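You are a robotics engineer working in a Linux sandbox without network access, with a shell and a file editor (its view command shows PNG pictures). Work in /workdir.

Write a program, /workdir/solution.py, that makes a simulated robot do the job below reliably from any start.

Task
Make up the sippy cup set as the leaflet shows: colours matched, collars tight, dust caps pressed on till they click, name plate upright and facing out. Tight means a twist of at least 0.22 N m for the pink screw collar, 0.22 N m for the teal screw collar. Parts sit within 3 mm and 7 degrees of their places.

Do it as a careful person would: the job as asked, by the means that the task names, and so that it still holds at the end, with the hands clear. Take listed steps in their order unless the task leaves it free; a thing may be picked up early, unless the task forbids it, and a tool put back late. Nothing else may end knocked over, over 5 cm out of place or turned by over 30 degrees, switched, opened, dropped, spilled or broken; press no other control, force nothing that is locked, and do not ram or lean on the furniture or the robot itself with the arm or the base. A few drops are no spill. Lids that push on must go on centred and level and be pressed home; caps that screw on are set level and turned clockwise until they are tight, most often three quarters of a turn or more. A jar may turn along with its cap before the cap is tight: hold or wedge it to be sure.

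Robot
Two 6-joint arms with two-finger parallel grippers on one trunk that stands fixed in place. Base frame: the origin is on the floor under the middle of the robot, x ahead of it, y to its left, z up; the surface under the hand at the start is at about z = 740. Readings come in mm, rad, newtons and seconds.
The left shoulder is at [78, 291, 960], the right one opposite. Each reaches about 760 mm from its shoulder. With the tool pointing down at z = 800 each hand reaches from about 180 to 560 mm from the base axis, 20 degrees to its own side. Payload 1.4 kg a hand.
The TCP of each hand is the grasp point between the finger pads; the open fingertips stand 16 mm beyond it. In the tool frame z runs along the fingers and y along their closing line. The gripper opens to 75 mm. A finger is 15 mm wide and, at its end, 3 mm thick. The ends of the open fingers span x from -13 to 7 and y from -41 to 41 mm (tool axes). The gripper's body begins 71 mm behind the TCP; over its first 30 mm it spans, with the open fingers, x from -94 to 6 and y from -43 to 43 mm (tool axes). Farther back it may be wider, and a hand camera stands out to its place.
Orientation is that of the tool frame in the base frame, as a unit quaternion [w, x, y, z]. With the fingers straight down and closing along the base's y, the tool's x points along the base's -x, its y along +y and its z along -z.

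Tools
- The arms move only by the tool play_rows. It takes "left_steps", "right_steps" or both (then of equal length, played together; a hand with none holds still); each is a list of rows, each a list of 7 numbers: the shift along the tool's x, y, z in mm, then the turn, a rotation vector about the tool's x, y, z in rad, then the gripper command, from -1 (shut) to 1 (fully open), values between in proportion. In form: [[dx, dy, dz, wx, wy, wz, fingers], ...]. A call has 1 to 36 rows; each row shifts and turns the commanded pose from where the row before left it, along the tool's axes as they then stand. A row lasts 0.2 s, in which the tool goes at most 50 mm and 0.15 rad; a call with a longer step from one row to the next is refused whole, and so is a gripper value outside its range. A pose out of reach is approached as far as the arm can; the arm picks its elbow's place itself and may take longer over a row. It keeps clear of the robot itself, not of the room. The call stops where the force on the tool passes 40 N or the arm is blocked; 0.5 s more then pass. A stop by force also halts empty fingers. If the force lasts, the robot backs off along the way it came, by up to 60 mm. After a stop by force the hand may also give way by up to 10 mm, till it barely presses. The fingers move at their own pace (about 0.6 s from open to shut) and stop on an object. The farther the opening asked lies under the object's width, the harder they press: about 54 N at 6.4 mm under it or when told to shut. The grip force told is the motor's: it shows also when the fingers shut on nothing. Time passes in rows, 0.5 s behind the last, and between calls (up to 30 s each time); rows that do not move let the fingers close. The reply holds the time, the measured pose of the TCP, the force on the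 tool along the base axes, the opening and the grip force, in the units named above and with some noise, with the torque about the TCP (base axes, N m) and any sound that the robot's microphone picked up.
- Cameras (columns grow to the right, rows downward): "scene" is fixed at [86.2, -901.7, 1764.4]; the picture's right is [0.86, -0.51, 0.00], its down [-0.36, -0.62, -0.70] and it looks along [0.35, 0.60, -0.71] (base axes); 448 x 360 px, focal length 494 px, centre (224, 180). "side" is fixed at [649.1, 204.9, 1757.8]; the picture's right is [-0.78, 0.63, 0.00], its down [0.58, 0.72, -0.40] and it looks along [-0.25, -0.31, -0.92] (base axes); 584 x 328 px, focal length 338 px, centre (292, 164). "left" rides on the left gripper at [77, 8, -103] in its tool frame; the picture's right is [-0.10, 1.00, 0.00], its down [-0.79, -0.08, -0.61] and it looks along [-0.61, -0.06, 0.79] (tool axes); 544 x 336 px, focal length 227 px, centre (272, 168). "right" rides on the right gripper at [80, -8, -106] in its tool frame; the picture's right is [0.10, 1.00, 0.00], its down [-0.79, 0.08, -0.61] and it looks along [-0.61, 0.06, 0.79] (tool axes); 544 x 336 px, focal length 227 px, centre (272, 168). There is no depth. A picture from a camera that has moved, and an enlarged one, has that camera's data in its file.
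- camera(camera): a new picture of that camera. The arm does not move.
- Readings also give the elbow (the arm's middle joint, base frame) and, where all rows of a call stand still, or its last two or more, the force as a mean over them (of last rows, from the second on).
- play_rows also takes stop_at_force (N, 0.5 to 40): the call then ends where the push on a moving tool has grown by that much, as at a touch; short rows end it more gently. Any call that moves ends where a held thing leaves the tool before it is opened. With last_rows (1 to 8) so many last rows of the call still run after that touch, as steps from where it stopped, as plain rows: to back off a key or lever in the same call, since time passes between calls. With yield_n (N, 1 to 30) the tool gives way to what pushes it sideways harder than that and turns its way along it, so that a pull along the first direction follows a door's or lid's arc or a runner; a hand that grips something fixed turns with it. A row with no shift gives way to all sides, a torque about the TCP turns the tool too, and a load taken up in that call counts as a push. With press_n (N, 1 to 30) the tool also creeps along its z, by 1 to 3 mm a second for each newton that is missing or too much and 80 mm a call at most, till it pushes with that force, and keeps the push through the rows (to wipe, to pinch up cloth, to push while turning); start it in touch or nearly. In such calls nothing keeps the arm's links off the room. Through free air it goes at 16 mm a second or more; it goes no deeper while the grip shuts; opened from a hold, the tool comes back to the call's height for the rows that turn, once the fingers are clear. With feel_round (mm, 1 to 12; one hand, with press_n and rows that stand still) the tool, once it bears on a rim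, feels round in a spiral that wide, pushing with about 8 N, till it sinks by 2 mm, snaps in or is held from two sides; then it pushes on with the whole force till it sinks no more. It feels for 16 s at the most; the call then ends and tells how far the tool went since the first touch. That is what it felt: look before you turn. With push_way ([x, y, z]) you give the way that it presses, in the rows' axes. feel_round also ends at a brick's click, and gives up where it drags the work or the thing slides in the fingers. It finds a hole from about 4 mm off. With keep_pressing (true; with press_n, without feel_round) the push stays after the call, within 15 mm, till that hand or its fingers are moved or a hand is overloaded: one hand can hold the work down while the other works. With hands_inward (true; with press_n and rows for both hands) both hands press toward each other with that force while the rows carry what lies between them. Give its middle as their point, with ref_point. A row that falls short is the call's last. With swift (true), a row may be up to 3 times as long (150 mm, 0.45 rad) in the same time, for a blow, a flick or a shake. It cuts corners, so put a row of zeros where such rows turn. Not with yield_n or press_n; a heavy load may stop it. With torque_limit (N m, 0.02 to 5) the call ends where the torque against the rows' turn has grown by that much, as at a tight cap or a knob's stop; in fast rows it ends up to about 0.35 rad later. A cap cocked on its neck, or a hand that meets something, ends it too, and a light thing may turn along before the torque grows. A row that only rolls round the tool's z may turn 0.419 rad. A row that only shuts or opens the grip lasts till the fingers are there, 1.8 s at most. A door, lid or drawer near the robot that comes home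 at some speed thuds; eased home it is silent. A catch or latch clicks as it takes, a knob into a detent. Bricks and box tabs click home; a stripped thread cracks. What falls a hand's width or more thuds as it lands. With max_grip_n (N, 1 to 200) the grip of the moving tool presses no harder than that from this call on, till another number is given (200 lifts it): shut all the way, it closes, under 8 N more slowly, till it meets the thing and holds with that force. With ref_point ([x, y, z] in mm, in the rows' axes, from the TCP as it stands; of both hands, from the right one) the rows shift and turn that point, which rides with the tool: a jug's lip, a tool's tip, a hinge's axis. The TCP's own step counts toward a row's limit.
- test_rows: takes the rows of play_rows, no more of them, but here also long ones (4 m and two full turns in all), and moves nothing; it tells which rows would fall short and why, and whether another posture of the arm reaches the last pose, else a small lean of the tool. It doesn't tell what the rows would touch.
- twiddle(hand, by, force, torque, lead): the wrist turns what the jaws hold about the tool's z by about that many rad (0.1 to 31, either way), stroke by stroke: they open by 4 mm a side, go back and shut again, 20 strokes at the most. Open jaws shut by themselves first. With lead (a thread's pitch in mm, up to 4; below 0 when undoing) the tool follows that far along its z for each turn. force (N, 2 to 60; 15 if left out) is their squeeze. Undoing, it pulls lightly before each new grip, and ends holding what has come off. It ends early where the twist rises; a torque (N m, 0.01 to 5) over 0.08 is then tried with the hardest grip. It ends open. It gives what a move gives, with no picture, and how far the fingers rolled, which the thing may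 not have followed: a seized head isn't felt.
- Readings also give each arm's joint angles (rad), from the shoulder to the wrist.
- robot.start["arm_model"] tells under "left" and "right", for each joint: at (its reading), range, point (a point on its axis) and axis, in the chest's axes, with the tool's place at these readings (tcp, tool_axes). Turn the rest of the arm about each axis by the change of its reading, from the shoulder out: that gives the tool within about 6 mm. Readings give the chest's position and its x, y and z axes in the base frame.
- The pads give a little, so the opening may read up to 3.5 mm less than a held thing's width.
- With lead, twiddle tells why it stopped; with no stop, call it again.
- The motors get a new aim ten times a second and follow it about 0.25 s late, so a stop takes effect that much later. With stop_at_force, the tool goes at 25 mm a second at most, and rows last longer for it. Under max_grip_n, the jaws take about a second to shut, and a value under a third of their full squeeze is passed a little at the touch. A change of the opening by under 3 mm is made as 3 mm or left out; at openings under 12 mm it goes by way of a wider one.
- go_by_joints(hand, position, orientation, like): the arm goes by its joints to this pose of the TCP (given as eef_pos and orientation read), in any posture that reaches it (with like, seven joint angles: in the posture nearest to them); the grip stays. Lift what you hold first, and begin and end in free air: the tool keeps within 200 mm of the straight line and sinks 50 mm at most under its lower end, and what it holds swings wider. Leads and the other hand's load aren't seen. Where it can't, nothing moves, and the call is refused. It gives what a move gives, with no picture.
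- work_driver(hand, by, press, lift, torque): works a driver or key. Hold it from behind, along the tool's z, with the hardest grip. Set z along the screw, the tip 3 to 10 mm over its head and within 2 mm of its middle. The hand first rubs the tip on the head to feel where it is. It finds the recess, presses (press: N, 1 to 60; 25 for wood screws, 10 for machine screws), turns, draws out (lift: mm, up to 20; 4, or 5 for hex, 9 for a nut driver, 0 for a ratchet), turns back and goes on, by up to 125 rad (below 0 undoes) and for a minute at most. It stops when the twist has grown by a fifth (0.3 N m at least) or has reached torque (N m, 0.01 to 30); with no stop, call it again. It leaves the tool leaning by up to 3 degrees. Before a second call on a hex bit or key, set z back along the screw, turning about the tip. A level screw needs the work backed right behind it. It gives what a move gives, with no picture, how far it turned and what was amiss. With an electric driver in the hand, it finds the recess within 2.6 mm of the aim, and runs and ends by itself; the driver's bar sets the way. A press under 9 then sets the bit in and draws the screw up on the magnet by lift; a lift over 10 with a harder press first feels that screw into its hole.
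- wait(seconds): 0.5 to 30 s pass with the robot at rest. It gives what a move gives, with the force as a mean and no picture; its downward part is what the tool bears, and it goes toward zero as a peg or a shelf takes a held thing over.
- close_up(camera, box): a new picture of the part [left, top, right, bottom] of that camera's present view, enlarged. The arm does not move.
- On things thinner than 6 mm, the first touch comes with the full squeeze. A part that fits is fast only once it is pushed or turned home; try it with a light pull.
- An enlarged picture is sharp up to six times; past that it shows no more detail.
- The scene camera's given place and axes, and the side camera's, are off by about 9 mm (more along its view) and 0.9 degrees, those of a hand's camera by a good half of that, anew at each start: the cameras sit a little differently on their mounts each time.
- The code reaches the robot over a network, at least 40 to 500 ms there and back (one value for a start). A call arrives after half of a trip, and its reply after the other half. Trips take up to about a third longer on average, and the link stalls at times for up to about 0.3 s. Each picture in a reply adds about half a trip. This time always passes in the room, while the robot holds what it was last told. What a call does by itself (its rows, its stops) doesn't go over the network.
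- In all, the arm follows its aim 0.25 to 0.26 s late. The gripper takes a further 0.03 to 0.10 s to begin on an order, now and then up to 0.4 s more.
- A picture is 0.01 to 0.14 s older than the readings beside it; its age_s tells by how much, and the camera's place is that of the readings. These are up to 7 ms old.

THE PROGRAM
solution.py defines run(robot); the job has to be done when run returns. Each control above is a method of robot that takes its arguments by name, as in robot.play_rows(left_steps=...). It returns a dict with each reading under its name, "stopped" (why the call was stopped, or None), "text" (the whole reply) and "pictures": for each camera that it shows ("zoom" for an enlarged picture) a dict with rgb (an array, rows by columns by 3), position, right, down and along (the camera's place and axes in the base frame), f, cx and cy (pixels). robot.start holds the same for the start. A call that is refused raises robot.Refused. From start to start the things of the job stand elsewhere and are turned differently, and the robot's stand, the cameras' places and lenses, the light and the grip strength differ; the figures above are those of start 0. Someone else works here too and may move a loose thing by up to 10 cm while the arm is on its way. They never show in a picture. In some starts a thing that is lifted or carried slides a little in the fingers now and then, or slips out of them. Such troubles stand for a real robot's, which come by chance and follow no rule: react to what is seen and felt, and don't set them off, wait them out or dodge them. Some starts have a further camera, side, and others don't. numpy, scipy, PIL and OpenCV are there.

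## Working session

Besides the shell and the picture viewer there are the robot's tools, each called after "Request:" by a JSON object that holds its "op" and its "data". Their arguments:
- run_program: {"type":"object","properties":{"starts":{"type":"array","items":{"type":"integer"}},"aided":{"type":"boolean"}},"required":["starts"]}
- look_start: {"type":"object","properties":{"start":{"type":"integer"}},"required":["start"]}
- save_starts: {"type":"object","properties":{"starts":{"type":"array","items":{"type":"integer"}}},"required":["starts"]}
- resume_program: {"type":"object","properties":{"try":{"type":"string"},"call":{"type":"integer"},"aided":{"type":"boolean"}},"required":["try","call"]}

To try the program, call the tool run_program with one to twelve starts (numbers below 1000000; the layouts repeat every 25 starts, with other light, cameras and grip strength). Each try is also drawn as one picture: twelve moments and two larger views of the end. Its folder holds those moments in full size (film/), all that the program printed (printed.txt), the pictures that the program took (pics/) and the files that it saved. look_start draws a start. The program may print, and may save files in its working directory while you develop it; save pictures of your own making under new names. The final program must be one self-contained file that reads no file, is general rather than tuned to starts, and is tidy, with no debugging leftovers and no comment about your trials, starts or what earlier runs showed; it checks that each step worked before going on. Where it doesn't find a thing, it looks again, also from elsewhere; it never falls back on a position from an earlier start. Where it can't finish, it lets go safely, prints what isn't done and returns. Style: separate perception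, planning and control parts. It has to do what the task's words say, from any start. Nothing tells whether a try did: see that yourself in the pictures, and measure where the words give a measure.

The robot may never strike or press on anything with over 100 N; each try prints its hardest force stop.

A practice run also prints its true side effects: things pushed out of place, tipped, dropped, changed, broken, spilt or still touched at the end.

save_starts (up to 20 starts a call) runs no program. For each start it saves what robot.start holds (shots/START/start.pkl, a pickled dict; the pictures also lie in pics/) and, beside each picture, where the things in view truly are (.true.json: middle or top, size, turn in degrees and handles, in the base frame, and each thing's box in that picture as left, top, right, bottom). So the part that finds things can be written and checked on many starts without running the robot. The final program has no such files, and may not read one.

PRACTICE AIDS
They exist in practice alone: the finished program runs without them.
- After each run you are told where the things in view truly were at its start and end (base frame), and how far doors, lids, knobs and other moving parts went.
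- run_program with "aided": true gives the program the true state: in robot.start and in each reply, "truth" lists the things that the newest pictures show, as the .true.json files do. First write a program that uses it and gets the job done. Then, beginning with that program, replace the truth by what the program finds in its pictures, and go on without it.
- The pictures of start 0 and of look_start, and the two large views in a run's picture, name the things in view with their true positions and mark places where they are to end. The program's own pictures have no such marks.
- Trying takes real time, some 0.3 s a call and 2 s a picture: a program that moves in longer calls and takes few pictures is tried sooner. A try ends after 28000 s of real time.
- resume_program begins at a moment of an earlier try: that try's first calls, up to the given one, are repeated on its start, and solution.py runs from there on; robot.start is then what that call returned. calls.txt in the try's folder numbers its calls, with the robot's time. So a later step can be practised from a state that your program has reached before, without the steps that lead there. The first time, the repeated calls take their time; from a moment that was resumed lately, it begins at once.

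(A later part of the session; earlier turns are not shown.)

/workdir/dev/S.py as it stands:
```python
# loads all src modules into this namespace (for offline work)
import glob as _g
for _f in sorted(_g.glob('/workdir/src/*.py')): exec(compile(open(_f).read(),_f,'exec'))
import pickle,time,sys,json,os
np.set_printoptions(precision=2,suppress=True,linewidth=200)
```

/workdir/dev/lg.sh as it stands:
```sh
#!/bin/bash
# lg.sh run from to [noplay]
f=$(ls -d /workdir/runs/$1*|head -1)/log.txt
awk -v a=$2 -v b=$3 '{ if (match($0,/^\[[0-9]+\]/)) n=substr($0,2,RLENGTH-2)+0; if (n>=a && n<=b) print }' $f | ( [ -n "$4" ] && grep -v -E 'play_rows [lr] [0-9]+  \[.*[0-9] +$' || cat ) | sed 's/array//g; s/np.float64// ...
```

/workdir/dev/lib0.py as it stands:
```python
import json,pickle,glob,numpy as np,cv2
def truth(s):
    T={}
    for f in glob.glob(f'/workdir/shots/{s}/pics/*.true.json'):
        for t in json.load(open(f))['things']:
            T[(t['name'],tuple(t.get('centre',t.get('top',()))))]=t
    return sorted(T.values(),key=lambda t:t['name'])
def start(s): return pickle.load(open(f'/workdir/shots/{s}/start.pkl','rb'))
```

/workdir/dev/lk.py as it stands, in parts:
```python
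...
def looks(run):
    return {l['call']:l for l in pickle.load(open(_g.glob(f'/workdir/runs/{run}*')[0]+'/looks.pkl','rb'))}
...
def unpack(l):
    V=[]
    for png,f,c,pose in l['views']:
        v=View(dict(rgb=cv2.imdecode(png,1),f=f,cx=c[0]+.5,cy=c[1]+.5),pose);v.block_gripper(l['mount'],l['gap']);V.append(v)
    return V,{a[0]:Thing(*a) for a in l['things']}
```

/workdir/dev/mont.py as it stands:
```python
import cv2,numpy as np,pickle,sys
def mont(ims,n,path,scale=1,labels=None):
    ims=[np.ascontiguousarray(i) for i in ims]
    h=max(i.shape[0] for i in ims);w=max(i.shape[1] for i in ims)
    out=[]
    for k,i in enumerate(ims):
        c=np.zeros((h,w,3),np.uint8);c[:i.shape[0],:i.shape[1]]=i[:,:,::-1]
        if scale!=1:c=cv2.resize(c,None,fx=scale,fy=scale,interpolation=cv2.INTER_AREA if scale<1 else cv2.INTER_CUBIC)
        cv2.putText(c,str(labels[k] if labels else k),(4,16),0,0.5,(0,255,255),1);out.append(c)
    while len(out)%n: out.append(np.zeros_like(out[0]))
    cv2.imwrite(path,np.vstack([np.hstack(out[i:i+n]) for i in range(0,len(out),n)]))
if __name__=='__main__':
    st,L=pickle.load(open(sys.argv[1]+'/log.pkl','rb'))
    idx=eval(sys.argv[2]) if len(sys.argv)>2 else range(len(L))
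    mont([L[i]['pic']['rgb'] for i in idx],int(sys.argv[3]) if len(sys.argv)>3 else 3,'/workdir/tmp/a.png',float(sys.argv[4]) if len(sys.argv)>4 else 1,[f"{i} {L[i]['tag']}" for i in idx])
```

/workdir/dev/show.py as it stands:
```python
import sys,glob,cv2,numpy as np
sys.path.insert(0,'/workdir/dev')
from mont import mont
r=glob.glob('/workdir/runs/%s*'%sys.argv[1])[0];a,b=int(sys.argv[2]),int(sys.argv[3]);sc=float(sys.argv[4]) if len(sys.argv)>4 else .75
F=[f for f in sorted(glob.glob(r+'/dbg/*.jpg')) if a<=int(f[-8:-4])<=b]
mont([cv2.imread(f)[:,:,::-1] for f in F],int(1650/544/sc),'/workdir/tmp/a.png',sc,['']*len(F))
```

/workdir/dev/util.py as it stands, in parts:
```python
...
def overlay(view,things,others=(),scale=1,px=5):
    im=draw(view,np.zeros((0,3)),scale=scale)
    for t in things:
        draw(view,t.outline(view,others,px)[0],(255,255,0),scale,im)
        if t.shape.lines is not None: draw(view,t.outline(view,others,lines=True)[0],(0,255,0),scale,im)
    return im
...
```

Request:
{"op": "run_program", "data": {"starts": [0,8,7,18], "aided": true}}

```text
start 0: the program ran to its end; ended at 2075 s after 1399 calls; force stops 0; side effects: none; picture: runs/021_start0/film.png
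truly, at the start (base frame, mm): bamboo gift stand middle [486.0, -315.0, 762.0], turned -90.0 degrees; pink sippy cup middle [460.0, -123.0, 804.0], turned -122.0 degrees; pink handle ring middle [311.0, 226.0, 770.0], turned 11.0 degrees; drinking spout middle [428.0, 285.0, 758.0], turned 126.0 degrees; teal sippy cup middle [493.0, -25.0, 804.0], turned -90.0 degrees; teal handle ring middle [373.0, 39.0, 779.0], turned -90.0 degrees; drinking spout middle [562.0, 231.0, 762.0], turned -21.0 degrees; name plate middle [365.0, -385.0, 772.0], turned -90.0 degrees; pink screw collar middle [373.0, -80.0, 759.0], turned 90.0 degrees; pink dust cap middle [558.0, 89.0, 763.0], turned 143.0 degrees; teal screw collar middle [351.0, -151.0, 759.0], turned 4.0 degrees; teal dust cap middle [377.0, -276.0, 766.0], turned 78.0 degrees; wooden block middle [373.0, 187.0, 776.0], turned -90.0 degrees; wooden block middle [373.0, 39.0, 776.0], turned -90.0 degrees; black kit board middle [435.0, -115.0, 751.0], turned -90.0 degrees
truly, at the end (base frame, mm): bamboo gift stand middle [486.0, -315.0, 762.0], turned -90.0 degrees; pink sippy cup middle [347.0, -150.0, 778.0], turned 147.0 degrees; pink handle ring middle [355.0, -136.0, 775.0], turned -34.0 degrees; drinking spout middle [493.0, -383.0, 883.0], turned 48.0 degrees; teal sippy cup middle [494.0, -383.0, 816.0], turned -82.0 degrees; teal handle ring middle [495.0, -384.0, 829.0], turned -85.0 degrees; drinking spout middle [368.0, -19.0, 767.0], turned 112.0 degrees; name plate middle [444.0, -315.0, 784.0], turned -90.0 degrees; pink screw collar middle [368.0, -20.0, 759.0], turned -104.0 degrees; pink dust cap middle [565.0, 88.0, 762.0], turned 143.0 degrees; teal screw collar middle [445.0, -24.0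, 759.0], turned 15.0 degrees; teal dust cap middle [377.0, -276.0, 766.0], turned 78.0 degrees; wooden block middle [373.0, 187.0, 776.0], turned -90.0 degrees
Taking stock: the teal cup is not where it should be.
Taking stock: the teal cup is not where it should be.
Taking stock: the teal cup is not where it should be.
Taking stock: the teal cup is not where it should be.
Taking stock: the teal cup is not where it should be.
Taking stock: the pink cup is not where it should be.
Taking stock: the pink cup is not where it should be.
Taking stock: the pink collar is not to be seen.
Taking stock: the pink collar is not to be seen.
Taking stock: the pink collar is not to be seen.
Taking stock: the plate is not where it should be.
Not done: screw the teal collar tight; screw the pink collar tight; turn the teal handles along the stand; turn the pink handles along the stand; press on the teal dust cap; press on the pink dust cap; leave the teal handles along the stand; leave the pink handles along the stand.

start 8: the program ran to its end; ended at 515 s after 380 calls; force stops 0; side effects: none; picture: runs/021_start8/film.png
truly, at the start (base frame, mm): bamboo gift stand middle [477.0, -361.0, 762.0], turned 91.0 degrees; pink sippy cup middle [404.0, -154.0, 804.0], turned -88.0 degrees; pink handle ring middle [277.0, 231.0, 770.0], turned 122.0 degrees; drinking spout middle [417.0, 155.0, 767.0], turned -7.0 degrees; teal sippy cup middle [443.0, -75.0, 804.0], turned -90.0 degrees; teal handle ring middle [323.0, -11.0, 779.0], turned -90.0 degrees; drinking spout middle [484.0, 241.0, 758.0], turned -33.0 degrees; name plate middle [315.0, -435.0, 772.0], turned -90.0 degrees; pink screw collar middle [499.0, -178.0, 759.0], turned 149.0 degrees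; pink dust cap middle [421.0, 15.0, 766.0], turned -79.0 degrees; teal screw collar middle [323.0, -220.0, 759.0], turned 90.0 degrees; teal dust cap middle [328.0, -334.0, 766.0], turned 132.0 degrees; wooden block middle [323.0, 137.0, 776.0], turned -90.0 degrees; wooden block middle [323.0, -11.0, 776.0], turned -90.0 degrees; black kit board middle [385.0, -165.0, 751.0], turned -90.0 degrees
truly, at the end (base frame, mm): bamboo gift stand middle [478.0, -361.0, 762.0], turned 91.0 degrees; pink sippy cup middle [472.0, -429.0, 816.0], turned -130.0 degrees; pink handle ring middle [473.0, -429.0, 829.0], turned 93.0 degrees; drinking spout middle [471.0, -429.0, 883.0], turned -61.0 degrees; teal sippy cup middle [469.0, -293.0, 816.0], turned -130.0 degrees; teal handle ring middle [469.0, -293.0, 829.0], turned -93.0 degrees; drinking spout middle [468.0, -293.0, 883.0], turned -110.0 degrees; name plate middle [315.0, -435.0, 772.0], turned -90.0 degrees; pink screw collar middle [499.0, -178.0, 759.0], turned 149.0 degrees; pink dust cap middle [421.0, 15.0, 766.0], turned -79.0 degrees; teal screw collar middle [469.0, -293.0, 876.0], turned -46.0 degrees; teal dust cap middle [328.0, -334.0, 766.0], turned 132.0 degrees; wooden block middle [323.0, 137.0, 776.0], turned -90.0 degrees; black kit board middle [385.0, -165.0, 751.0], turned -90.0 degrees; towel basket middle [586.0, 445.0, 775.0], turned -91.0 degrees; dishtowel middle [612.0, 429.0, 765.0], its own corners [[616.0, 558.0, 745.0], [544.0, 421.0, 747.0], [672.0, 314.0, 745.0], [676.0, 442.0, 761.0]], 22% lying open
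028, in screw
    thread.note(step, arm.moment[2] + np.cross((hand.eye.tool[:3, 3] - axis) / 1000, arm.force)[2])
    ~~~~~~~~~~~^^^^^^^^^^^^^^^^^^^^^^^^^^^^^^^^^^^^^^^^^^^^^^^^^^^^^^^^^^^^^^^^^^^^^^^^^^^^^^^^^^^^
  File "solution.py", line 2367, in note
    _note(self,step,twist);log('twist',round(self.angle/DEG),'%.2f'%twist,'run %.2f'%np.median(self.running),'snug'*self.snug,'TIGHT'*bool(self.tight))
                                                                                                             ~~~~~~^~~~~~~~~~
TypeError: can't multiply sequence by non-int of type 'numpy.bool'

start 7: the program ran to its end; ended at 674 s after 469 calls; force stops 0; side effects: none; picture: runs/021_start7/film.png
truly, at the start (base frame, mm): bamboo gift stand middle [486.0, -315.0, 762.0], turned -90.0 degrees; pink sippy cup middle [464.0, -109.0, 804.0], turned 42.0 degrees; pink handle ring middle [405.0, 290.0, 766.0], turned 174.0 degrees; drinking spout middle [565.0, 206.0, 759.0], turned -2.0 degrees; teal sippy cup middle [493.0, -25.0, 804.0], turned -90.0 degrees; teal handle ring middle [373.0, 39.0, 779.0], turned -90.0 degrees; drinking spout middle [569.0, 270.0, 758.0], turned -86.0 degrees; name plate middle [365.0, -385.0, 772.0], turned -90.0 degrees; pink screw collar middle [373.0, -80.0, 759.0], turned 90.0 degrees; pink dust cap middle [451.0, 87.0, 766.0], turned -163.0 degrees; teal screw collar middle [373.0, -170.0, 759.0], turned 90.0 degrees; teal dust cap middle [303.0, -352.0, 762.0], turned -31.0 degrees; wooden block middle [373.0, 187.0, 776.0], turned -90.0 degrees; wooden block middle [373.0, 39.0, 776.0], turned -90.0 degrees; black kit board middle [435.0, -115.0, 751.0], turned -90.0 degrees; sippy cup leaflet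 middle [721.0, -82.0, 873.0], turned -84.0 degrees
truly, at the end (base frame, mm): bamboo gift stand middle [486.0, -315.0, 762.0], turned -90.0 degrees; pink sippy cup middle [493.0, -246.0, 816.0], turned 30.0 degrees; pink handle ring middle [494.0, -247.0, 829.0], turned 92.0 degrees; drinking spout middle [495.0, -383.0, 883.0], turned -88.0 degrees; teal sippy cup middle [495.0, -383.0, 816.0], turned -98.0 degrees; teal handle ring middle [495.0, -383.0, 829.0], turned -91.0 degrees; drinking spout middle [493.0, -247.0, 883.0], turned 156.0 degrees; name plate middle [365.0, -385.0, 772.0], turned -90.0 degrees; pink screw collar middle [373.0, -80.0, 759.0], turned 90.0 degrees; pink dust cap middle [451.0, 87.0, 766.0], turned -163.0 degrees; teal screw collar middle [495.0, -383.0, 876.0], turned -76.0 degrees; teal dust cap middle [301.0, -352.0, 761.0], turned -31.0 degrees; wooden block middle [373.0, 187.0, 776.0], turned -90.0 degrees; black kit board middle [435.0, -115.0, 751.0], turned -90.0 degrees
028, in screw
    thread.note(step, arm.moment[2] + np.cross((hand.eye.tool[:3, 3] - axis) / 1000, arm.force)[2])
    ~~~~~~~~~~~^^^^^^^^^^^^^^^^^^^^^^^^^^^^^^^^^^^^^^^^^^^^^^^^^^^^^^^^^^^^^^^^^^^^^^^^^^^^^^^^^^^^
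  File "solution.py", line 2367, in note
    _note(self,step,twist);log('twist',round(self.angle/DEG),'%.2f'%twist,'run %.2f'%np.median(self.running),'snug'*self.snug,'TIGHT'*bool(self.tight))
                                                                                                             ~~~~~~^~~~~~~~~~
TypeError: can't multiply sequence by non-int of type 'numpy.bool'

start 18: the program ran to its end; ended at 913 s after 629 calls; force stops 0; side effects: none; picture: runs/021_start18/film.png
truly, at the start (base frame, mm): bamboo gift stand middle [486.0, -415.0, 762.0], turned -90.0 degrees; pink sippy cup middle [493.0, -215.0, 804.0], turned -90.0 degrees; pink handle ring middle [325.0, 159.0, 766.0], turned -123.0 degrees; drinking spout middle [440.0, 168.0, 763.0], turned -76.0 degrees; teal sippy cup middle [493.0, -125.0, 804.0], turned -90.0 degrees; teal handle ring middle [373.0, -61.0, 779.0], turned -90.0 degrees; drinking spout middle [562.0, 160.0, 762.0], turned -48.0 degrees; name plate middle [365.0, -485.0, 772.0], turned -90.0 degrees; pink screw collar middle [373.0, -180.0, 759.0], turned 90.0 degrees; pink dust cap middle [487.0, -22.0, 766.0], turned -133.0 degrees; teal screw collar middle [373.0, -270.0, 759.0], turned 90.0 degrees; teal dust cap middle [333.0, -373.0, 766.0], turned 139.0 degrees; wooden block middle [373.0, 87.0, 776.0], turned -90.0 degrees; wooden block middle [373.0, -61.0, 776.0], turned -90.0 degrees; black kit board middle [435.0, -215.0, 751.0], turned -90.0 degrees; sippy cup leaflet middle [731.0, -306.0, 873.0], turned -100.0 degrees
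truly, at the end (base frame, mm): bamboo gift stand middle [486.0, -415.0, 762.0], turned -90.0 degrees; pink sippy cup middle [493.0, -347.0, 816.0], turned -116.0 degrees; pink handle ring middle [492.0, -347.0, 829.0], turned 60.0 degrees; drinking spout middle [494.0, -483.0, 883.0], turned -118.0 degrees; teal sippy cup middle [494.0, -483.0, 816.0], turned -117.0 degrees; teal handle ring middle [496.0, -483.0, 829.0], turned -87.0 degrees; drinking spout middle [492.0, -347.0, 883.0], turned -142.0 degrees; name plate middle [365.0, -485.0, 772.0], turned -90.0 degrees; pink screw collar middle [373.0, -180.0, 759.0], turned 90.0 degrees; pink dust cap middle [487.0, -22.0, 766.0], turned -133.0 degrees; teal screw collar middle [494.0, -483.0, 876.0], turned -63.0 degrees; teal dust cap middle [333.0, -373.0, 766.0], turned 139.0 degrees; black kit board middle [435.0, -215.0, 751.0], turned -90.0 degrees; wooden block middle [373.0, 87.0, 776.0], turned -90.0 degrees
Taking stock: the teal cup is not where it should be.
Taking stock: the teal cup is not where it should be.
Taking stock: the teal cup is not where it should be.
Taking stock: the teal cup is not where it should be.
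028, in screw
    thread.note(step, arm.moment[2] + np.cross((hand.eye.tool[:3, 3] - axis) / 1000, arm.force)[2])
    ~~~~~~~~~~~^^^^^^^^^^^^^^^^^^^^^^^^^^^^^^^^^^^^^^^^^^^^^^^^^^^^^^^^^^^^^^^^^^^^^^^^^^^^^^^^^^^^
  File "solution.py", line 2367, in note
    _note(self,step,twist);log('twist',round(self.angle/DEG),'%.2f'%twist,'run %.2f'%np.median(self.running),'snug'*self.snug,'TIGHT'*bool(self.tight))
                                                                                                             ~~~~~~^~~~~~~~~~
TypeError: can't multiply sequence by non-int of type 'numpy.bool'
```

```bash
cd /workdir; sed -i "s/'snug'\*self.snug/'snug'*bool(self.snug)/" dev/x_dbg.py; grep -E 'STEP|DONE|FAILED|MISHAP|FAIL|find |^\[[0-9]+\] T ' runs/021_start0/log.txt | sed 's/  */ /g' | cut -c1-200 | head -120
```

```text
[0] STEP cup teal
[26] find stand [ 490.5 -310.1 749.1] 0 was None
[26] find block 1 [377.5 192.7 749. ] 0 was None
[26] find block 2 [377.4 44.3 749. ] 0 was None
[26] find teal cup [497.1 -20.1 749. ] 0 was None
[26] find pink cup [ 464. -118.1 749. ] 0 was None
[26] find teal ring [377.6 44.4 752.1] 0 was None
[26] find pink ring [318.7 232.5 743.3] 6 was None
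[26] find teal collar [ 355.8 -146.1 749. ] 0 was None
[26] find pink collar [377.8 -75. 749. ] 0 was None
[26] find teal cap [ 381.7 -271. 749. ] 0 was None
[26] find pink cap [558.3 94.2 747.6] 15 was None
[26] find teal spout [433.3 290.9 740. ] 0 was None
[26] find pink spout [563. 236.6 745.9] 14 was None
[26] find plate [ 369.6 -379.8 749. ] 0 was None
[85] DONE cup teal clock 140.7
[85] STEP cup pink
[129] DONE cup pink clock 185.0
[129] STEP ring teal
[180] DONE ring teal clock 244.0
[180] STEP ring pink
[224] DONE ring pink clock 311.1
[224] STEP spout teal
[310] DONE spout teal clock 417.2
[310] STEP spout pink
[391] DONE spout pink clock 514.3
[391] STEP screw_on teal
[410] look r FAIL dtool [ 0.2 -0.7 0.5] | teal cup 0.24 [0. 0. 0. 0. 0. 0.] [ 497.7 -376.4 759.6] | stand 0.71 [0.5 0.9 0.2] | held 0.77 [-0.1 0.1 0.2 -0. 0.1 0. ]
[410] MISHAP the teal cup is not where it should be
[498] look r FAIL dtool [-0.4 -0. 1.4] | teal cup 0.23 [0. 0. 0. 0. 0. 0.] [ 497.9 -377. 759.6] | stand 0.73 [1.5 1.5 0.2] | held 0.7 [ 0.2 -0. -0.2 0. 0. -0. ]
[498] MISHAP the teal cup is not where it should be
[570] look r FAIL dtool [-0.2 0.7 -0.3] | teal cup 0.07 [0. 0. 0. 0. 0. 0.] [ 496.7 -370. 760.1] | stand 0.64 [-0.7 7.7 -0.3] | held 0.77 [-0.1 0.1 0.3 -0. 0. -0. ]
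[570] MISHAP the teal cup is not where it should be
[622] find stand [ 490.4 -308.6 749. ] 0 was [ 489.9 -302.4 746.3]
[648] look r FAIL dtool [-0.3 -0.7 1.2] | teal cup 0.14 [0. 0. 0. 0. 0. 0.] [ 498.1 -373.6 757.5] | stand 0.73 [1.7 4.7 0.1] | held 0.76 [-0. 0. 0. 0. -0. -0.]
[648] MISHAP the teal cup is not where it should be
[703] find stand [ 490.5 -310. 749. ] 0 was [ 491.6 -305.4 746. ]
[722] look r FAIL dtool [-0.2 0.5 0. ] | teal cup 0.12 [0. 0. 0. 0. 0. 0.] [ 497.2 -372.9 761.9] | stand 0.68 [ 0.5 4.9 -0.4] | held 0.75 [-0.1 0. 0.2 0. 0.1 -0. ]
[722] MISHAP the teal cup is not where it should be
[748] FAILED screw_on teal clock 1043.0
[748] STEP screw_on pink
[765] look r FAIL dtool [ 0.2 0. -0.3] | pink cup 0.17 [0. 0. 0. 0. 0. 0.] [ 497.7 -239. 759.5] | stand 0.44 [ 0.5 -2.2 0.6] | held 0.76 [-0.1 0. 0.2 0. 0.1 -0. ]
[765] MISHAP the pink cup is not where it should be
[816] find stand [ 490.5 -310.1 749. ] 0 was [ 491.5 -307.3 748.4]
[873] look r FAIL dtool [ 0.7 0.8 -0.1] | pink cup 0.21 [0. 0. 0. 0. 0. 0.] [ 497.4 -242.3 761. ] | stand 0.62 [-0.1 -0.3 -0.1] | held 0.67 [-0.4 -0. 0.1 0.1 -0. -0. ]
[873] MISHAP the pink cup is not where it should be
[969] look r FAIL dtool [-0.6 -0. -0.1] | pink collar 0.11 [0. 0. 0. 0. 0. 0.] [370. -60. 749.]
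[995] find pink collar None None was [370. -60. 749.]
[995] find pink cap [564.2 92.8 747.1] 14 was [560.7 93.1 747.7]
[995] find pink collar None None was None
[1021] find pink collar None None was None
[1021] find pink collar None None was None
[1047] find pink collar None None was None
[1047] find pink collar None None was None
[1047] MISHAP the pink collar is not to be seen
[1073] find pink collar None None was None
[1073] find pink collar None None was None
[1099] find pink collar None None was None
[1099] find pink collar None None was None
[1125] find pink collar None None was None
[1125] find pink collar None None was None
[1125] MISHAP the pink collar is not to be seen
[1151] find pink collar None None was None
[1151] find pink collar None None was None
[1177] find pink collar None None was None
[1177] find pink collar None None was None
[1203] find pink collar None None was None
[1203] find pink collar None None was None
[1203] MISHAP the pink collar is not to be seen
[1203] FAILED screw_on pink clock 1765.5
[1203] STEP plate 
[1207] look r FAIL dtool [ 1.5 -0.4 0.3] | plate 0.26 [-0.2 -0.6 -0. 0. 0. -0.2] [ 368. -380.7 749. ]
[1207] MISHAP the plate is not where it should be
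[1234] find pink collar None None was None
[1234] find pink collar None None was None
[1260] find pink collar None None was None
[1260] find pink collar None None was None
[1286] find pink collar None None was None
[1286] find pink collar None None was None
[1398] DONE plate clock 2069.9
[1399] T 2409.7453875541687 cpu 294.716886525
```

View /workdir/runs/021_start0/film.png

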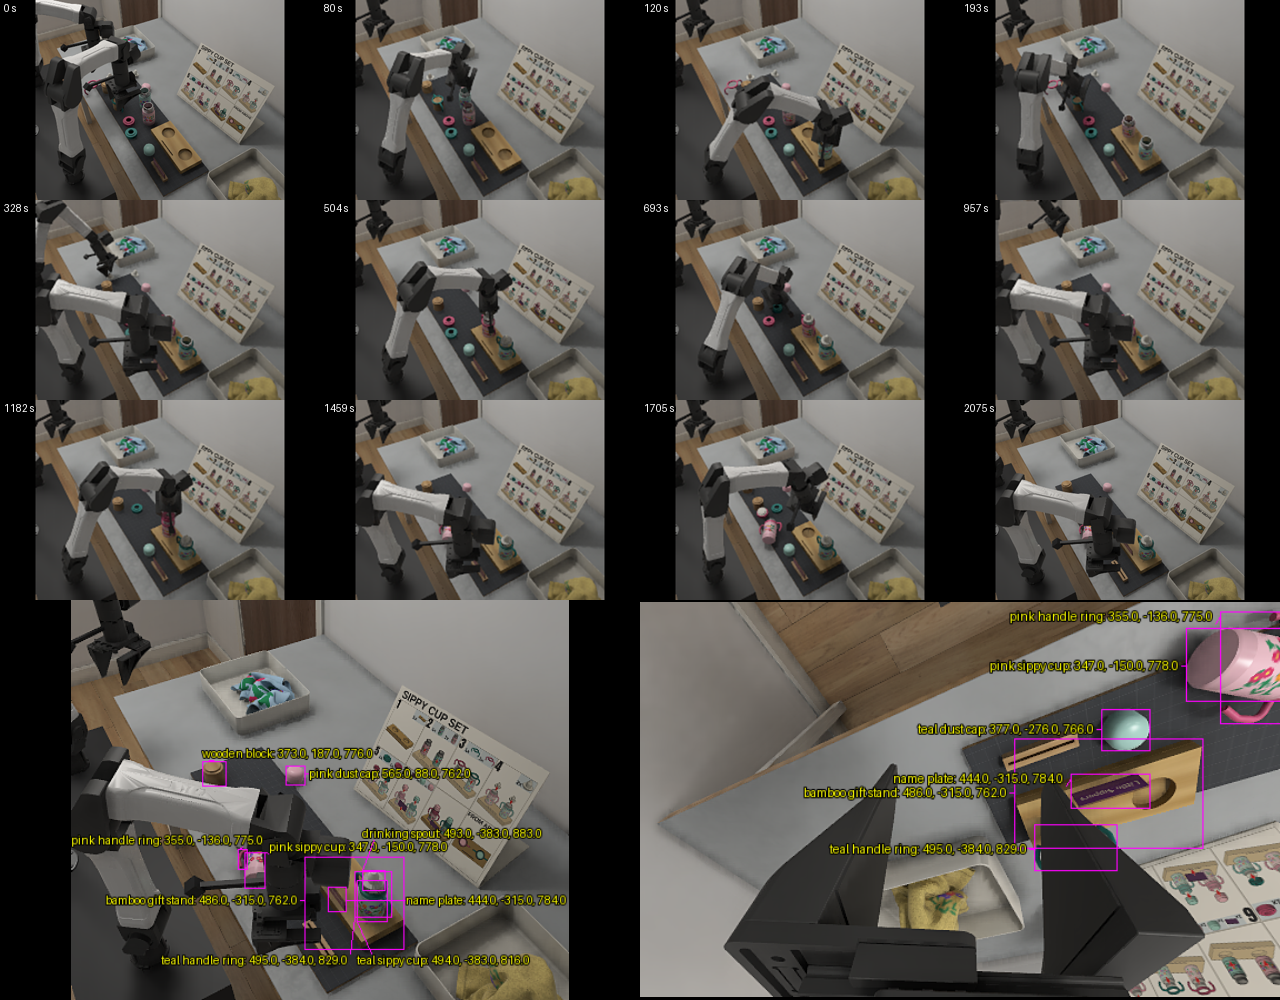

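```bash
cd /workdir; python3 dev/show.py 021_start0 391 500 .6; W=230 dev/lg.sh 021_start0 391 412 noplay
```

```text
[391] look r dtool [0.3 -0.2 0.4] | pink spout 0.63 [-0.2 -1.7 1 -0.3 1.4 0 ] [496.4 -243.9 866.3]
[391] sits pink spout True [-0.2 -1.7 1 -0.3 1.4 0 ]
[391] DONE spout pink clock 514.3
[391] STEP screw_on teal
[391] > approach 'right' 'teal collar' 2.5 28 0 0 [355.8 -146.1 749 ] 0
[392] > travel 'right' [350.2 -174.2 813.1]
[396] look r dtool [-1.6 0.1 -0.2] | teal collar 0.6 [-0 -0.3 0.1 0.1 -0 0 ] [355.7 -146.4 749.1]
[400] look r dtool [-0.2 0.1 0.1] | teal collar 0.63 [-0.1 -0 0.1 0.1 -0 0 ] [355.7 -146.4 749.2]
[403] r 3 {'max_grip_n': 25} [350.7 -148.4 770.4] F [0.4 -0.2 0.9] M [0.04 0.01 -0.03] gap 53.7 21.3 
[406] look r dtool [-0.5 0.3 -0 ] | held 0.68 [0.3 0.2 0.1 0.2 -0.2 -0.1]
[406] > set_down 'teal cup' [493.8 -378.4 865 ]
[406] > travel 'right' [490.1 -382  922.1]
[408] > line_up 38 1.5
[410] look r FAIL dtool [0.2 -0.7 0.5] | teal cup 0.24 [0 0 0 0 0 0.] [497.7 -376.4 759.6] | stand 0.71 [0.5 0.9 0.2] | held 0.77 [-0.1 0.1 0.2 -0 0.1 0 ]
[410] ! line_up the teal cup is not where it should be
[410] ! set_down the teal cup is not where it should be
[410] MISHAP the teal cup is not where it should be
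[410] > withdraw -
[410] > set_down 'board' [450. -20. 749.]
[410] > travel 'right' [450.3 -24.9 806.3]
```

View /workdir/tmp/a.png

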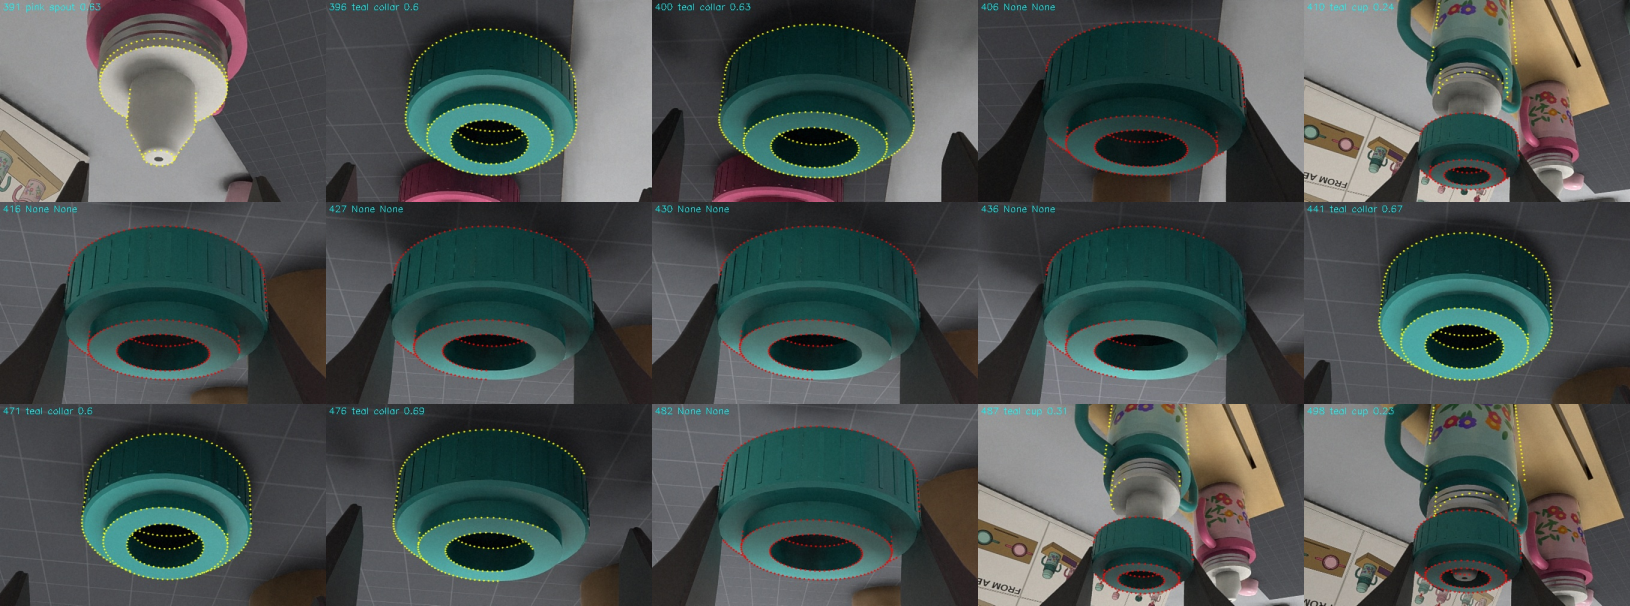

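```bash
cd /workdir; cat dev/lk.py dev/util.py dev/mont.py
```

```text
from util import *
def looks(run):
    return {l['call']:l for l in pickle.load(open(_g.glob(f'/workdir/runs/{run}*')[0]+'/looks.pkl','rb'))}
import glob as _g
def unpack(l):
    V=[]
    for png,f,c,pose in l['views']:
        v=View(dict(rgb=cv2.imdecode(png,1),f=f,cx=c[0]+.5,cy=c[1]+.5),pose);v.block_gripper(l['mount'],l['gap']);V.append(v)
    return V,{a[0]:Thing(*a) for a in l['things']}
exec(open('/workdir/dev/S.py').read())
from mont import mont
from lib0 import start,truth
def draw(view,P,col=(255,0,0),scale=1,im=None,r=10):
    if im is None: im=cv2.resize(np.clip(view.rgb,0,255).astype('u1'),None,fx=scale,fy=scale,interpolation=cv2.INTER_CUBIC)
    for u in (view.project(P)[0]+.5)*scale-.5:
        if abs(u).max()<5000: cv2.circle(im,(int(u[0]*16),int(u[1]*16)),r,col,-1,cv2.LINE_AA,4)
    return im
def overlay(view,things,others=(),scale=1,px=5):
    im=draw(view,np.zeros((0,3)),scale=scale)
    for t in things:
        draw(view,t.outline(view,others,px)[0],(255,255,0),scale,im)
        if t.shape.lines is not None: draw(view,t.outline(view,others,lines=True)[0],(0,255,0),scale,im)
    return im
def quat(q): return Rotation.from_quat([q[1],q[2],q[3],q[0]]).as_matrix()
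import cv2,numpy as np,pickle,sys
def mont(ims,n,path,scale=1,labels=None):
    ims=[np.ascontiguousarray(i) for i in ims]
    h=max(i.shape[0] for i in ims);w=max(i.shape[1] for i in ims)
    out=[]
    for k,i in enumerate(ims):
        c=np.zeros((h,w,3),np.uint8);c[:i.shape[0],:i.shape[1]]=i[:,:,::-1]
        if scale!=1:c=cv2.resize(c,None,fx=scale,fy=scale,interpolation=cv2.INTER_AREA if scale<1 else cv2.INTER_CUBIC)
        cv2.putText(c,str(labels[k] if labels else k),(4,16),0,0.5,(0,255,255),1);out.append(c)
    while len(out)%n: out.append(np.zeros_like(out[0]))
    cv2.imwrite(path,np.vstack([np.hstack(out[i:i+n]) for i in range(0,len(out),n)]))
if __name__=='__main__':
    st,L=pickle.load(open(sys.argv[1]+'/log.pkl','rb'))
    idx=eval(sys.argv[2]) if len(sys.argv)>2 else range(len(L))
    mont([L[i]['pic']['rgb'] for i in idx],int(sys.argv[3]) if len(sys.argv)>3 else 3,'/workdir/tmp/a.png',float(sys.argv[4]) if len(sys.argv)>4 else 1,[f"{i} {L[i]['tag']}" for i in idx])
```

```bash
cd /workdir/dev; cat > wide.py <<'E'
from lk import *
L=looks(sys.argv[1]);ims=[]
cs=[int(c) for c in sys.argv[2].split(',')]
for c in cs:
    l=L[c];V,T=unpack(l);ims.append(overlay(V[1],list(T.values()),list(T.values()),1.5))
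mont(ims,2,'/workdir/tmp/a.png',1,cs)
E
python3 wide.py 021_start0 410,498,570,648,765,873
```

```text
(no output)
```

View /workdir/tmp/a.png

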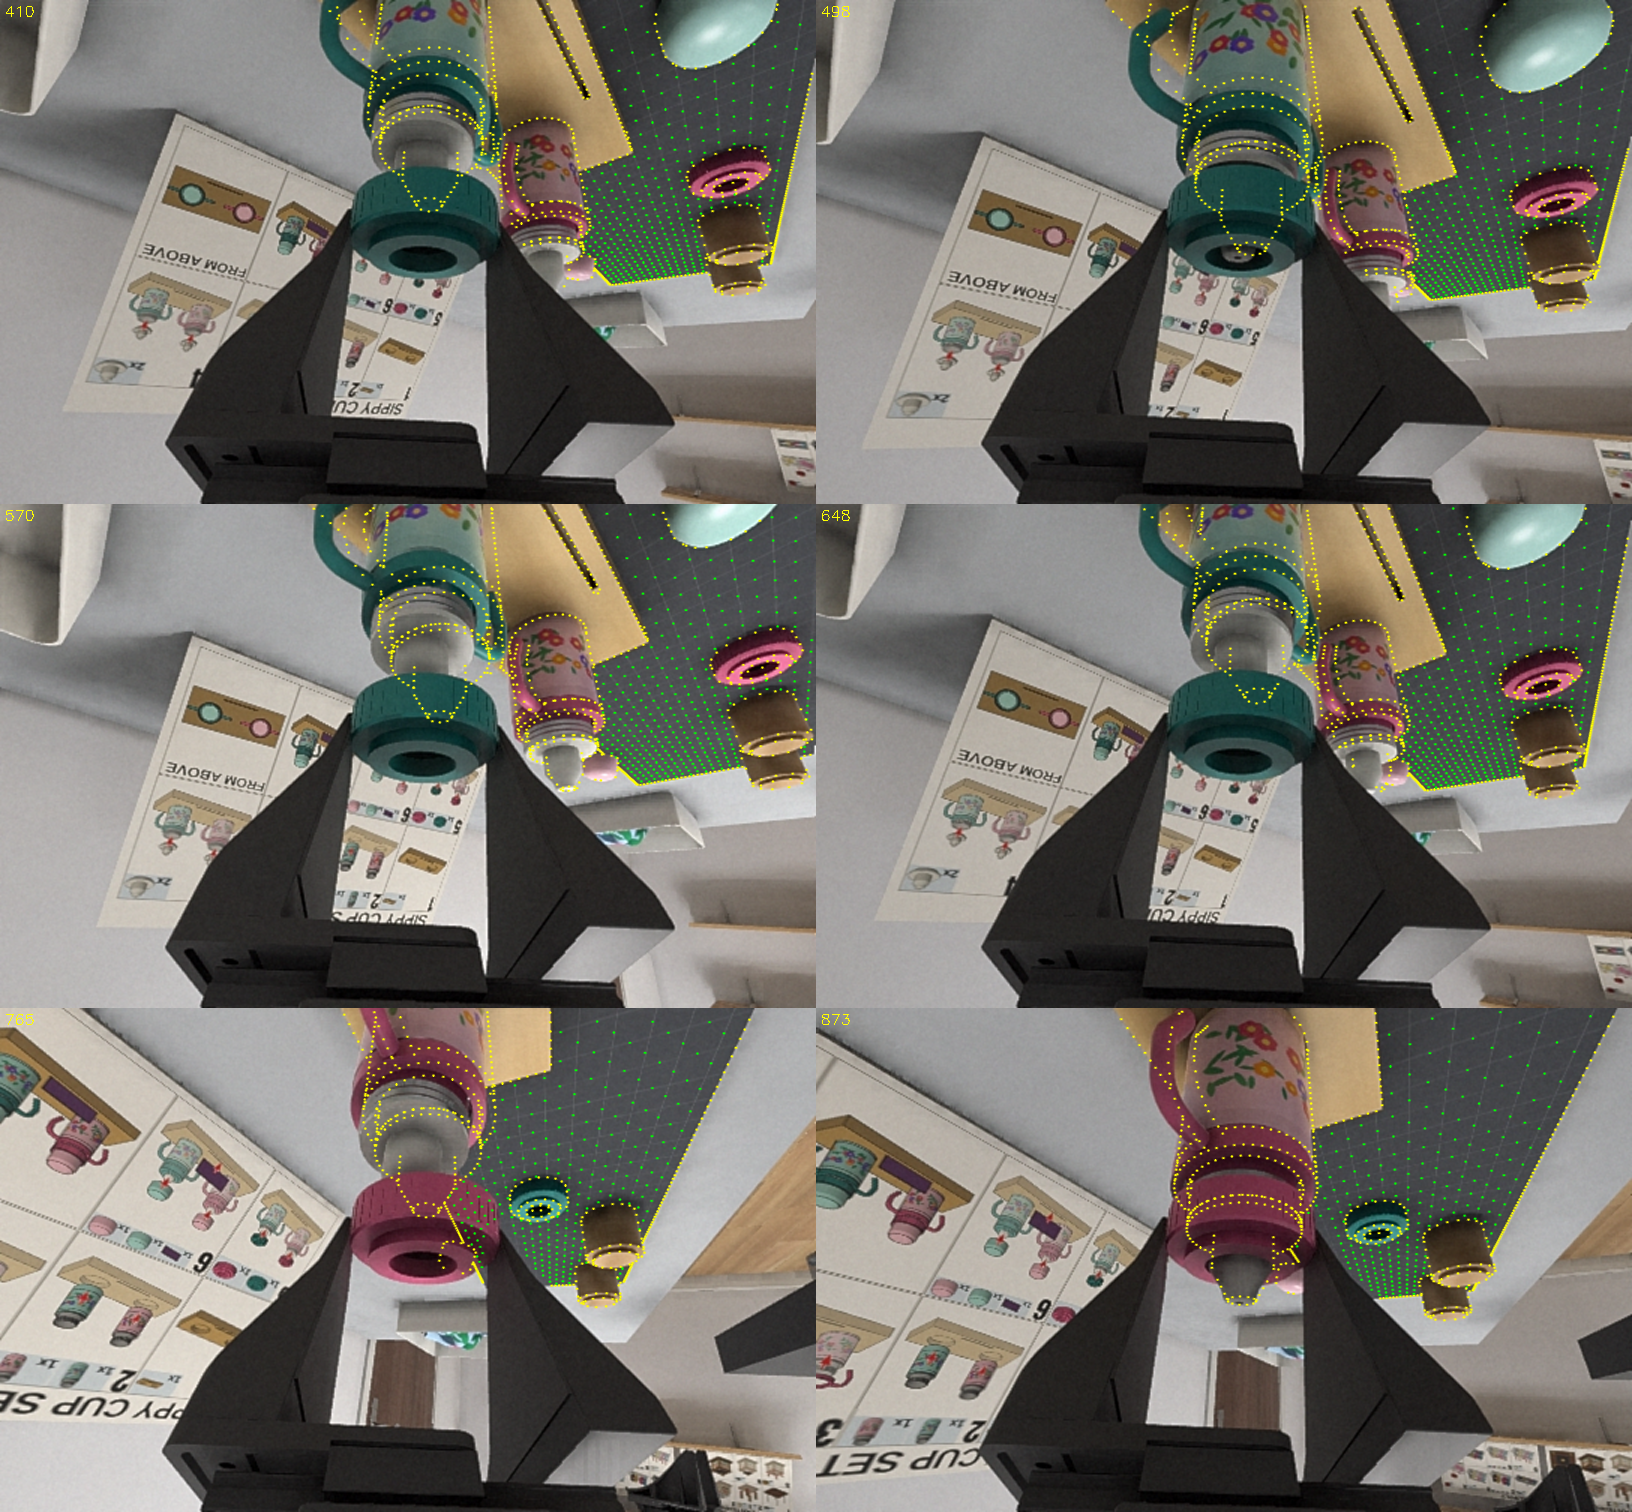

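```bash
cd /workdir; W=200 dev/lg.sh 021_start0 850 900 noplay | tail -22; W=150 dev/lg.sh 021_start0 874 892;  echo ...; W=200 dev/lg.sh 021_start0 1203 1208 noplay; W=200 dev/lg.sh 021_start0 1286 1400 noplay | grep -v find
```

```text
[851] look r dtool [0.1 -1.1 1.4] | pink cup 0.26 [0.5 -2.1 -0.2 0 -0 0 ] [497.9 -244.3 760.9] | stand 0.64 [-0.3 0.1 -0.2] | held 0.76 [-0 -0 0 -0 -0.1 0 ]
[860] look r dtool [0.3 0.2 -0.6] | pink cup 0.27 [0.3 -1.3 -0.1 0 -0.1 0 ] [497.7 -243.5 760.9] | stand 0.63 [-0 -0 -0.] | held 0.73 [-0 0 -0 -0.1 0 0 ]
[867] look r dtool [-0.4 -0.4 -0.1] | pink cup 0.28 [0.2 -2.5 -0.1 0 -0 0 ] [497.7 -244.5 760.9] | stand 0.62 [0.1 0.3 0.1] | held 0.74 [0.1 -0 -0 0 0 -0 ]
[867] > lower 0.3 7 'miss' [0.4 -0.2 -10.6 0.1 0.2 0.1]
[873] look r FAIL dtool [0.7 0.8 -0.1] | pink cup 0.21 [0 0 0 0 0 0.] [497.4 -242.3 761 ] | stand 0.62 [-0.1 -0.3 -0.1] | held 0.67 [-0.4 -0 0.1 0.1 -0 -0 ]
[873] ! set_down the pink cup is not where it should be
[873] MISHAP the pink cup is not where it should be
[873] > withdraw -
[873] > set_down 'board' [370. -60. 749.]
[873] > travel 'right' [370.3 -64.8 806.3]
[880] > line_up 38 1.5
[882] look r dtool [-0.1 -0.2 -0.4] | held 0.13 [-0.7 -0.9 0.9 3.2 0.2 -0.6]
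[887] look r dtool [-0.2 0.8 0.7] | held 0.12 [0.2 -0.6 -1 1.7 1.4 -0.3]
[890] look r dtool [-0.1 0.1 -0.3] | held 0.12 [-1 0.1 1 0.5 -1.5 -0.2]
[893] look r dtool [0.4 -0.3 -0.3] | held 0.12 [1.1 -0.2 -1.1 0.1 -0.5 0 ]
[894] > lower 11  'miss' [0.2 0.5 -27.1 -0.3 0.1 -0.1]
[874] r 17 [375.2 -62.8 812.3] F [3.5 0.1 5.1] M [-0.21 -0.01 0.12] gap 53.7 20.8 
[875] r 2 [359.6 -64.2 807.1] F [-0.4 -0.3 1.3] M [-0.04 -0.14 0.02] gap 53.7 26.4 
[876] r 2 [359.1 -63.3 806.7] F [-3.7 -2.1 -0.5] M [-0.01 -0.01 -0.01] gap 53.7 26.4 
[877] r 2 [361.6 -61.4 808.1] F [-1.9 -1.4 -1.3] M [-0.01 0.09 -0.05] gap 53.7 26.9 
[878] r 2 [363.8 -59.7 808.5] F [1.1 0.8 -0.8] M [-0.01 0.08 0.01] gap 53.7 26.1 
[879] r 2 [364.3 -60.1 808.6] F [-1.1 -0.8 -1.2] M [0.01 0.01 0.0] gap 53.7 26.1 
[880] r 2 [365.9 -59.3 809.4] F [2.7 1.9 -0.5] M [0.04 0.01 -0.05] gap 53.7 26.3 
[880] > line_up 38 1.5
[882] look r dtool [-0.1 -0.2 -0.4] | held 0.13 [-0.7 -0.9 0.9 3.2 0.2 -0.6]
[883] r 2 [367.4 -61 810.9] F [-5.3 -1.4 -0.4] M [0.0 -0.03 0.0] gap 53.7 26.5 
[884] r 2 [367.7 -61.8 810.4] F [-0.5 1 1.3] M [-0.01 0.0 -0.04] gap 53.7 26.6 
[885] r 2 [366.6 -62.2 809.8] F [0.4 1.2 1 ] M [-0.03 0.0 -0.03] gap 53.7 26.2 
[887] look r dtool [-0.2 0.8 0.7] | held 0.12 [0.2 -0.6 -1 1.7 1.4 -0.3]
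[888] r 2 [367 -63.3 808.9] F [-2.4 -0.3 1 ] M [-0.03 0.02 -0.05] gap 53.7 26.6 
[890] look r dtool [-0.1 0.1 -0.3] | held 0.12 [-1 0.1 1 0.5 -1.5 -0.2]
[891] r 2 [367.2 -63.6 809.3] F [-5.1 -1.9 0.1] M [0.04 -0.08 -0.02] gap 53.7 26.5 
...
[1203] find pink collar None None was None
[1203] find pink collar None None was None
[1203] MISHAP the pink collar is not to be seen
[1203] > withdraw -
[1203] > withdraw -
[1203] FAILED screw_on pink clock 1765.5
[1203] STEP plate 
[1203] > approach 'right' 'plate' 0 0 20 0 0 [368.2 -380  749 ] 0
[1204] > travel 'right' [367.2 -359.5 843.4]
[1207] look r FAIL dtool [1.5 -0.4 0.3] | plate 0.26 [-0.2 -0.6 -0 0 0 -0.2] [368 -380.7 749 ]
[1207] ! approach the plate is not where it should be
[1207] MISHAP the plate is not where it should be
[1207] > withdraw -
[1207] > withdraw -
[1207] > survey 
[1207] > travel 'right' [230. -430. 1000.]
[1208] > travel 'left' [305. 250. 980.]
[1286] > approach 'right' 'plate' 0 180 20 0 0 [369.9 -380.2 749 ] 0
[1287] > travel 'right' [369.9 -400.7 843.4]
[1291] look r dtool [0 -1.1 0.6] | plate 0.7 [0.2 0.1 0 0 0 0 ] [370.1 -380.1 749 ]
[1294] look r dtool [-0.3 0 0.3] | plate 0.59 [0 -0.3 -0 0 0 -0.1] [370.2 -380.4 749 ]
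[1296] r 3 {'max_grip_n': 35} [366.3 -387.1 795.9] F [1.1 -0.4 0.4] M [0.03 0.06 0.0] gap 2.2 33.7 
[1299] look r dtool [0.2 0.4 -0.5] | held 0.56 [0.3 0.2 -0.1 0.5 0.1 0.7]
[1299] > set_down 'stand' [450.3 -310.4 761 ]
[1299] > travel 'right' [450.7 -313  832.1]
[1301] > line_up 24 1.5
[1303] look r dtool [0.6 1.9 -0.2] | stand 0.6 [0.6 0.1 0 0 -0 0.1] [490.9 -310.3 749 ] | held 0.5 [0.1 -0.1 -0.1 0.1 0.1 0.1]
[1306] look r dtool [-0.1 -0 -0.3] | stand 0.65 [-0 -0.1 0 0 -0 0.1] [490.9 -310.4 749 ] | held 0.51 [-0.3 0.2 0.2 -0.2 -0.1 -0 ]
[1306] > lower 17.5  'miss' [0.2 -0.5 -5.7 -0.2 -0.1 -0.2]
[1308] > line_up 17.5 0.8
[1310] look r dtool [-0 -0.1 0.4] | stand 0.56 [0.1 0.2 -0 0 -0 0 ] [491 -310.2 749 ] | held 0.51 [0.5 -0.3 -0.1 0.2 0.2 0.2]
[1315] look r dtool [0.6 -0.1 0.2] | stand 0.6 [0 1.1 -0 0 -0 0.1] [491 -309.1 749 ] | held 0.44 [-0 0.3 -0 -0.2 -0 -0.3]
[1319] look r dtool [-0.1 -1 -0.2] | stand 0.61 [0 0 -0 0 -0 0.1] [491 -309.1 749 ] | held 0.5 [-0 0 0 -0 0 0.]
[1322] look r dtool [-0.3 0 -0.5] | stand 0.64 [-0 -1 0 0 -0 0.] [491 -310 749.] | held 0.54 [-0.2 0 0.1 -0 -0.1 0.1]
[1329] > lower 6.0 7 'miss' [-0.9 -4.6 -5.2 -3.8 -0.3 -0.4]
[1333] look r dtool [-0.2 0.7 2 ] | stand 0.62 [-0.4 -1.1 0 -0 0 -0.5] [490.6 -311.2 749 ] | held 0.44 [-0.9 0.4 -0.4 -0.4 0.1 0.2]
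[1333] sits plate False [0.3 7 6.8 1.4 -0 0.2]
[1336] > line_up 17.5 0.8
[1338] look r dtool [0.4 0.5 -1.4] | stand 0.72 [-1.1 2.8 -0.7 -0.7 4.2 0.6] [489.5 -308.4 748.3] | held 0.5 [0.7 -0.4 -0.2 0.4 0.2 0 ]
[1343] look r dtool [0.5 -0.1 0 ] | stand 0.69 [2.4 -2.7 2.8 0.6 -6.3 -0.2] [492 -311.1 751.1] | held 0.49 [0.1 -0.1 -0.5 0 0.3 0 ]
[1349] look r dtool [-0.1 0.4 -0 ] | stand 0.66 [0 0 -0 0 -0 0.1] [492 -311 751.1] | held 0.46 [0.7 -0 -0.7 -0.1 0.4 -0.2]
[1352] > lower 6.0 10 'miss' [-2.4 -5.2 -7.1 -3.6 0.7 -0.1]
[1357] look r dtool [-0 0.1 2.3] | stand 0.67 [-0.4 -1.5 0 0 0 -0.3] [491.6 -312.5 751.1] | held 0.38 [-0.5 0.4 -0.2 -0.4 0.1 0.2]
[1357] sits plate False [1.8 5.9 7.4 1.2 0.2 -0 ]
[1360] > line_up 17.5 0.8
[1362] look r dtool [-0.2 -0.3 -2.4] | stand 0.79 [-2.5 0.6 0.2 1.1 10.1 0.1] [489.1 -312 751.3] | held 0.52 [0.3 -0.3 -0.1 0.3 0.2 -0.1]
[1366] look r dtool [0.7 0.5 0.5] | stand 0.57 [-1.1 4.7 -8.5 0.3 -4.1 -0.3] [487.9 -307.2 742.8] | held 0.52 [0.1 -0 0.1 0 0.1 -0.1]
[1375] look r dtool [-0.3 -0.2 -0.5] | stand 0.58 [0.1 0.1 0 0 0 0.1] [488.1 -307.1 742.8] | held 0.5 [0.1 -0.1 -0.4 0 0.3 0.1]
[1381] look r dtool [0.2 0.9 0.5] | stand 0.69 [3.2 -3.5 6.8 -1.1 -5.2 0.2] [491.2 -310.6 749.7] | held 0.49 [0.6 -0 -0.5 -0 0.3 -0.2]
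[1388] > lower 6.0 13 'miss' [0.6 -1.9 -3.6 -2.9 0.3 -0.1]
[1392] look r dtool [-0.1 -0.7 -1.7] | stand 0.71 [0.2 0.2 0 0 0 -0 ] [491.4 -310.4 749.7] | held 0.43 [-0.4 0.2 0.3 -0.2 -0 0.3]
[1392] sits plate True [-0.8 0.8 -0.3 0.5 0.2 0 ]
[1392] > withdraw right
[1394] > inspect plate
[1395] > travel 'right' [419.9 -318.9 851 ]
[1398] look r dtool [0 0.6 1 ] | plate 0.8 [-0.1 1.4 0 0.1 -2.6 0.4] [451.1 -309.2 760.8]
[1398] sits plate True [-0.1 1.4 0 0.1 -2.6 0.4]
[1398] DONE plate clock 2069.9
[1398] > withdraw -
[1398] > withdraw -
[1398] > travel 'right' [230. -430. 1000.]
[1399] T 2409.7453875541687 cpu 294.716886525
```

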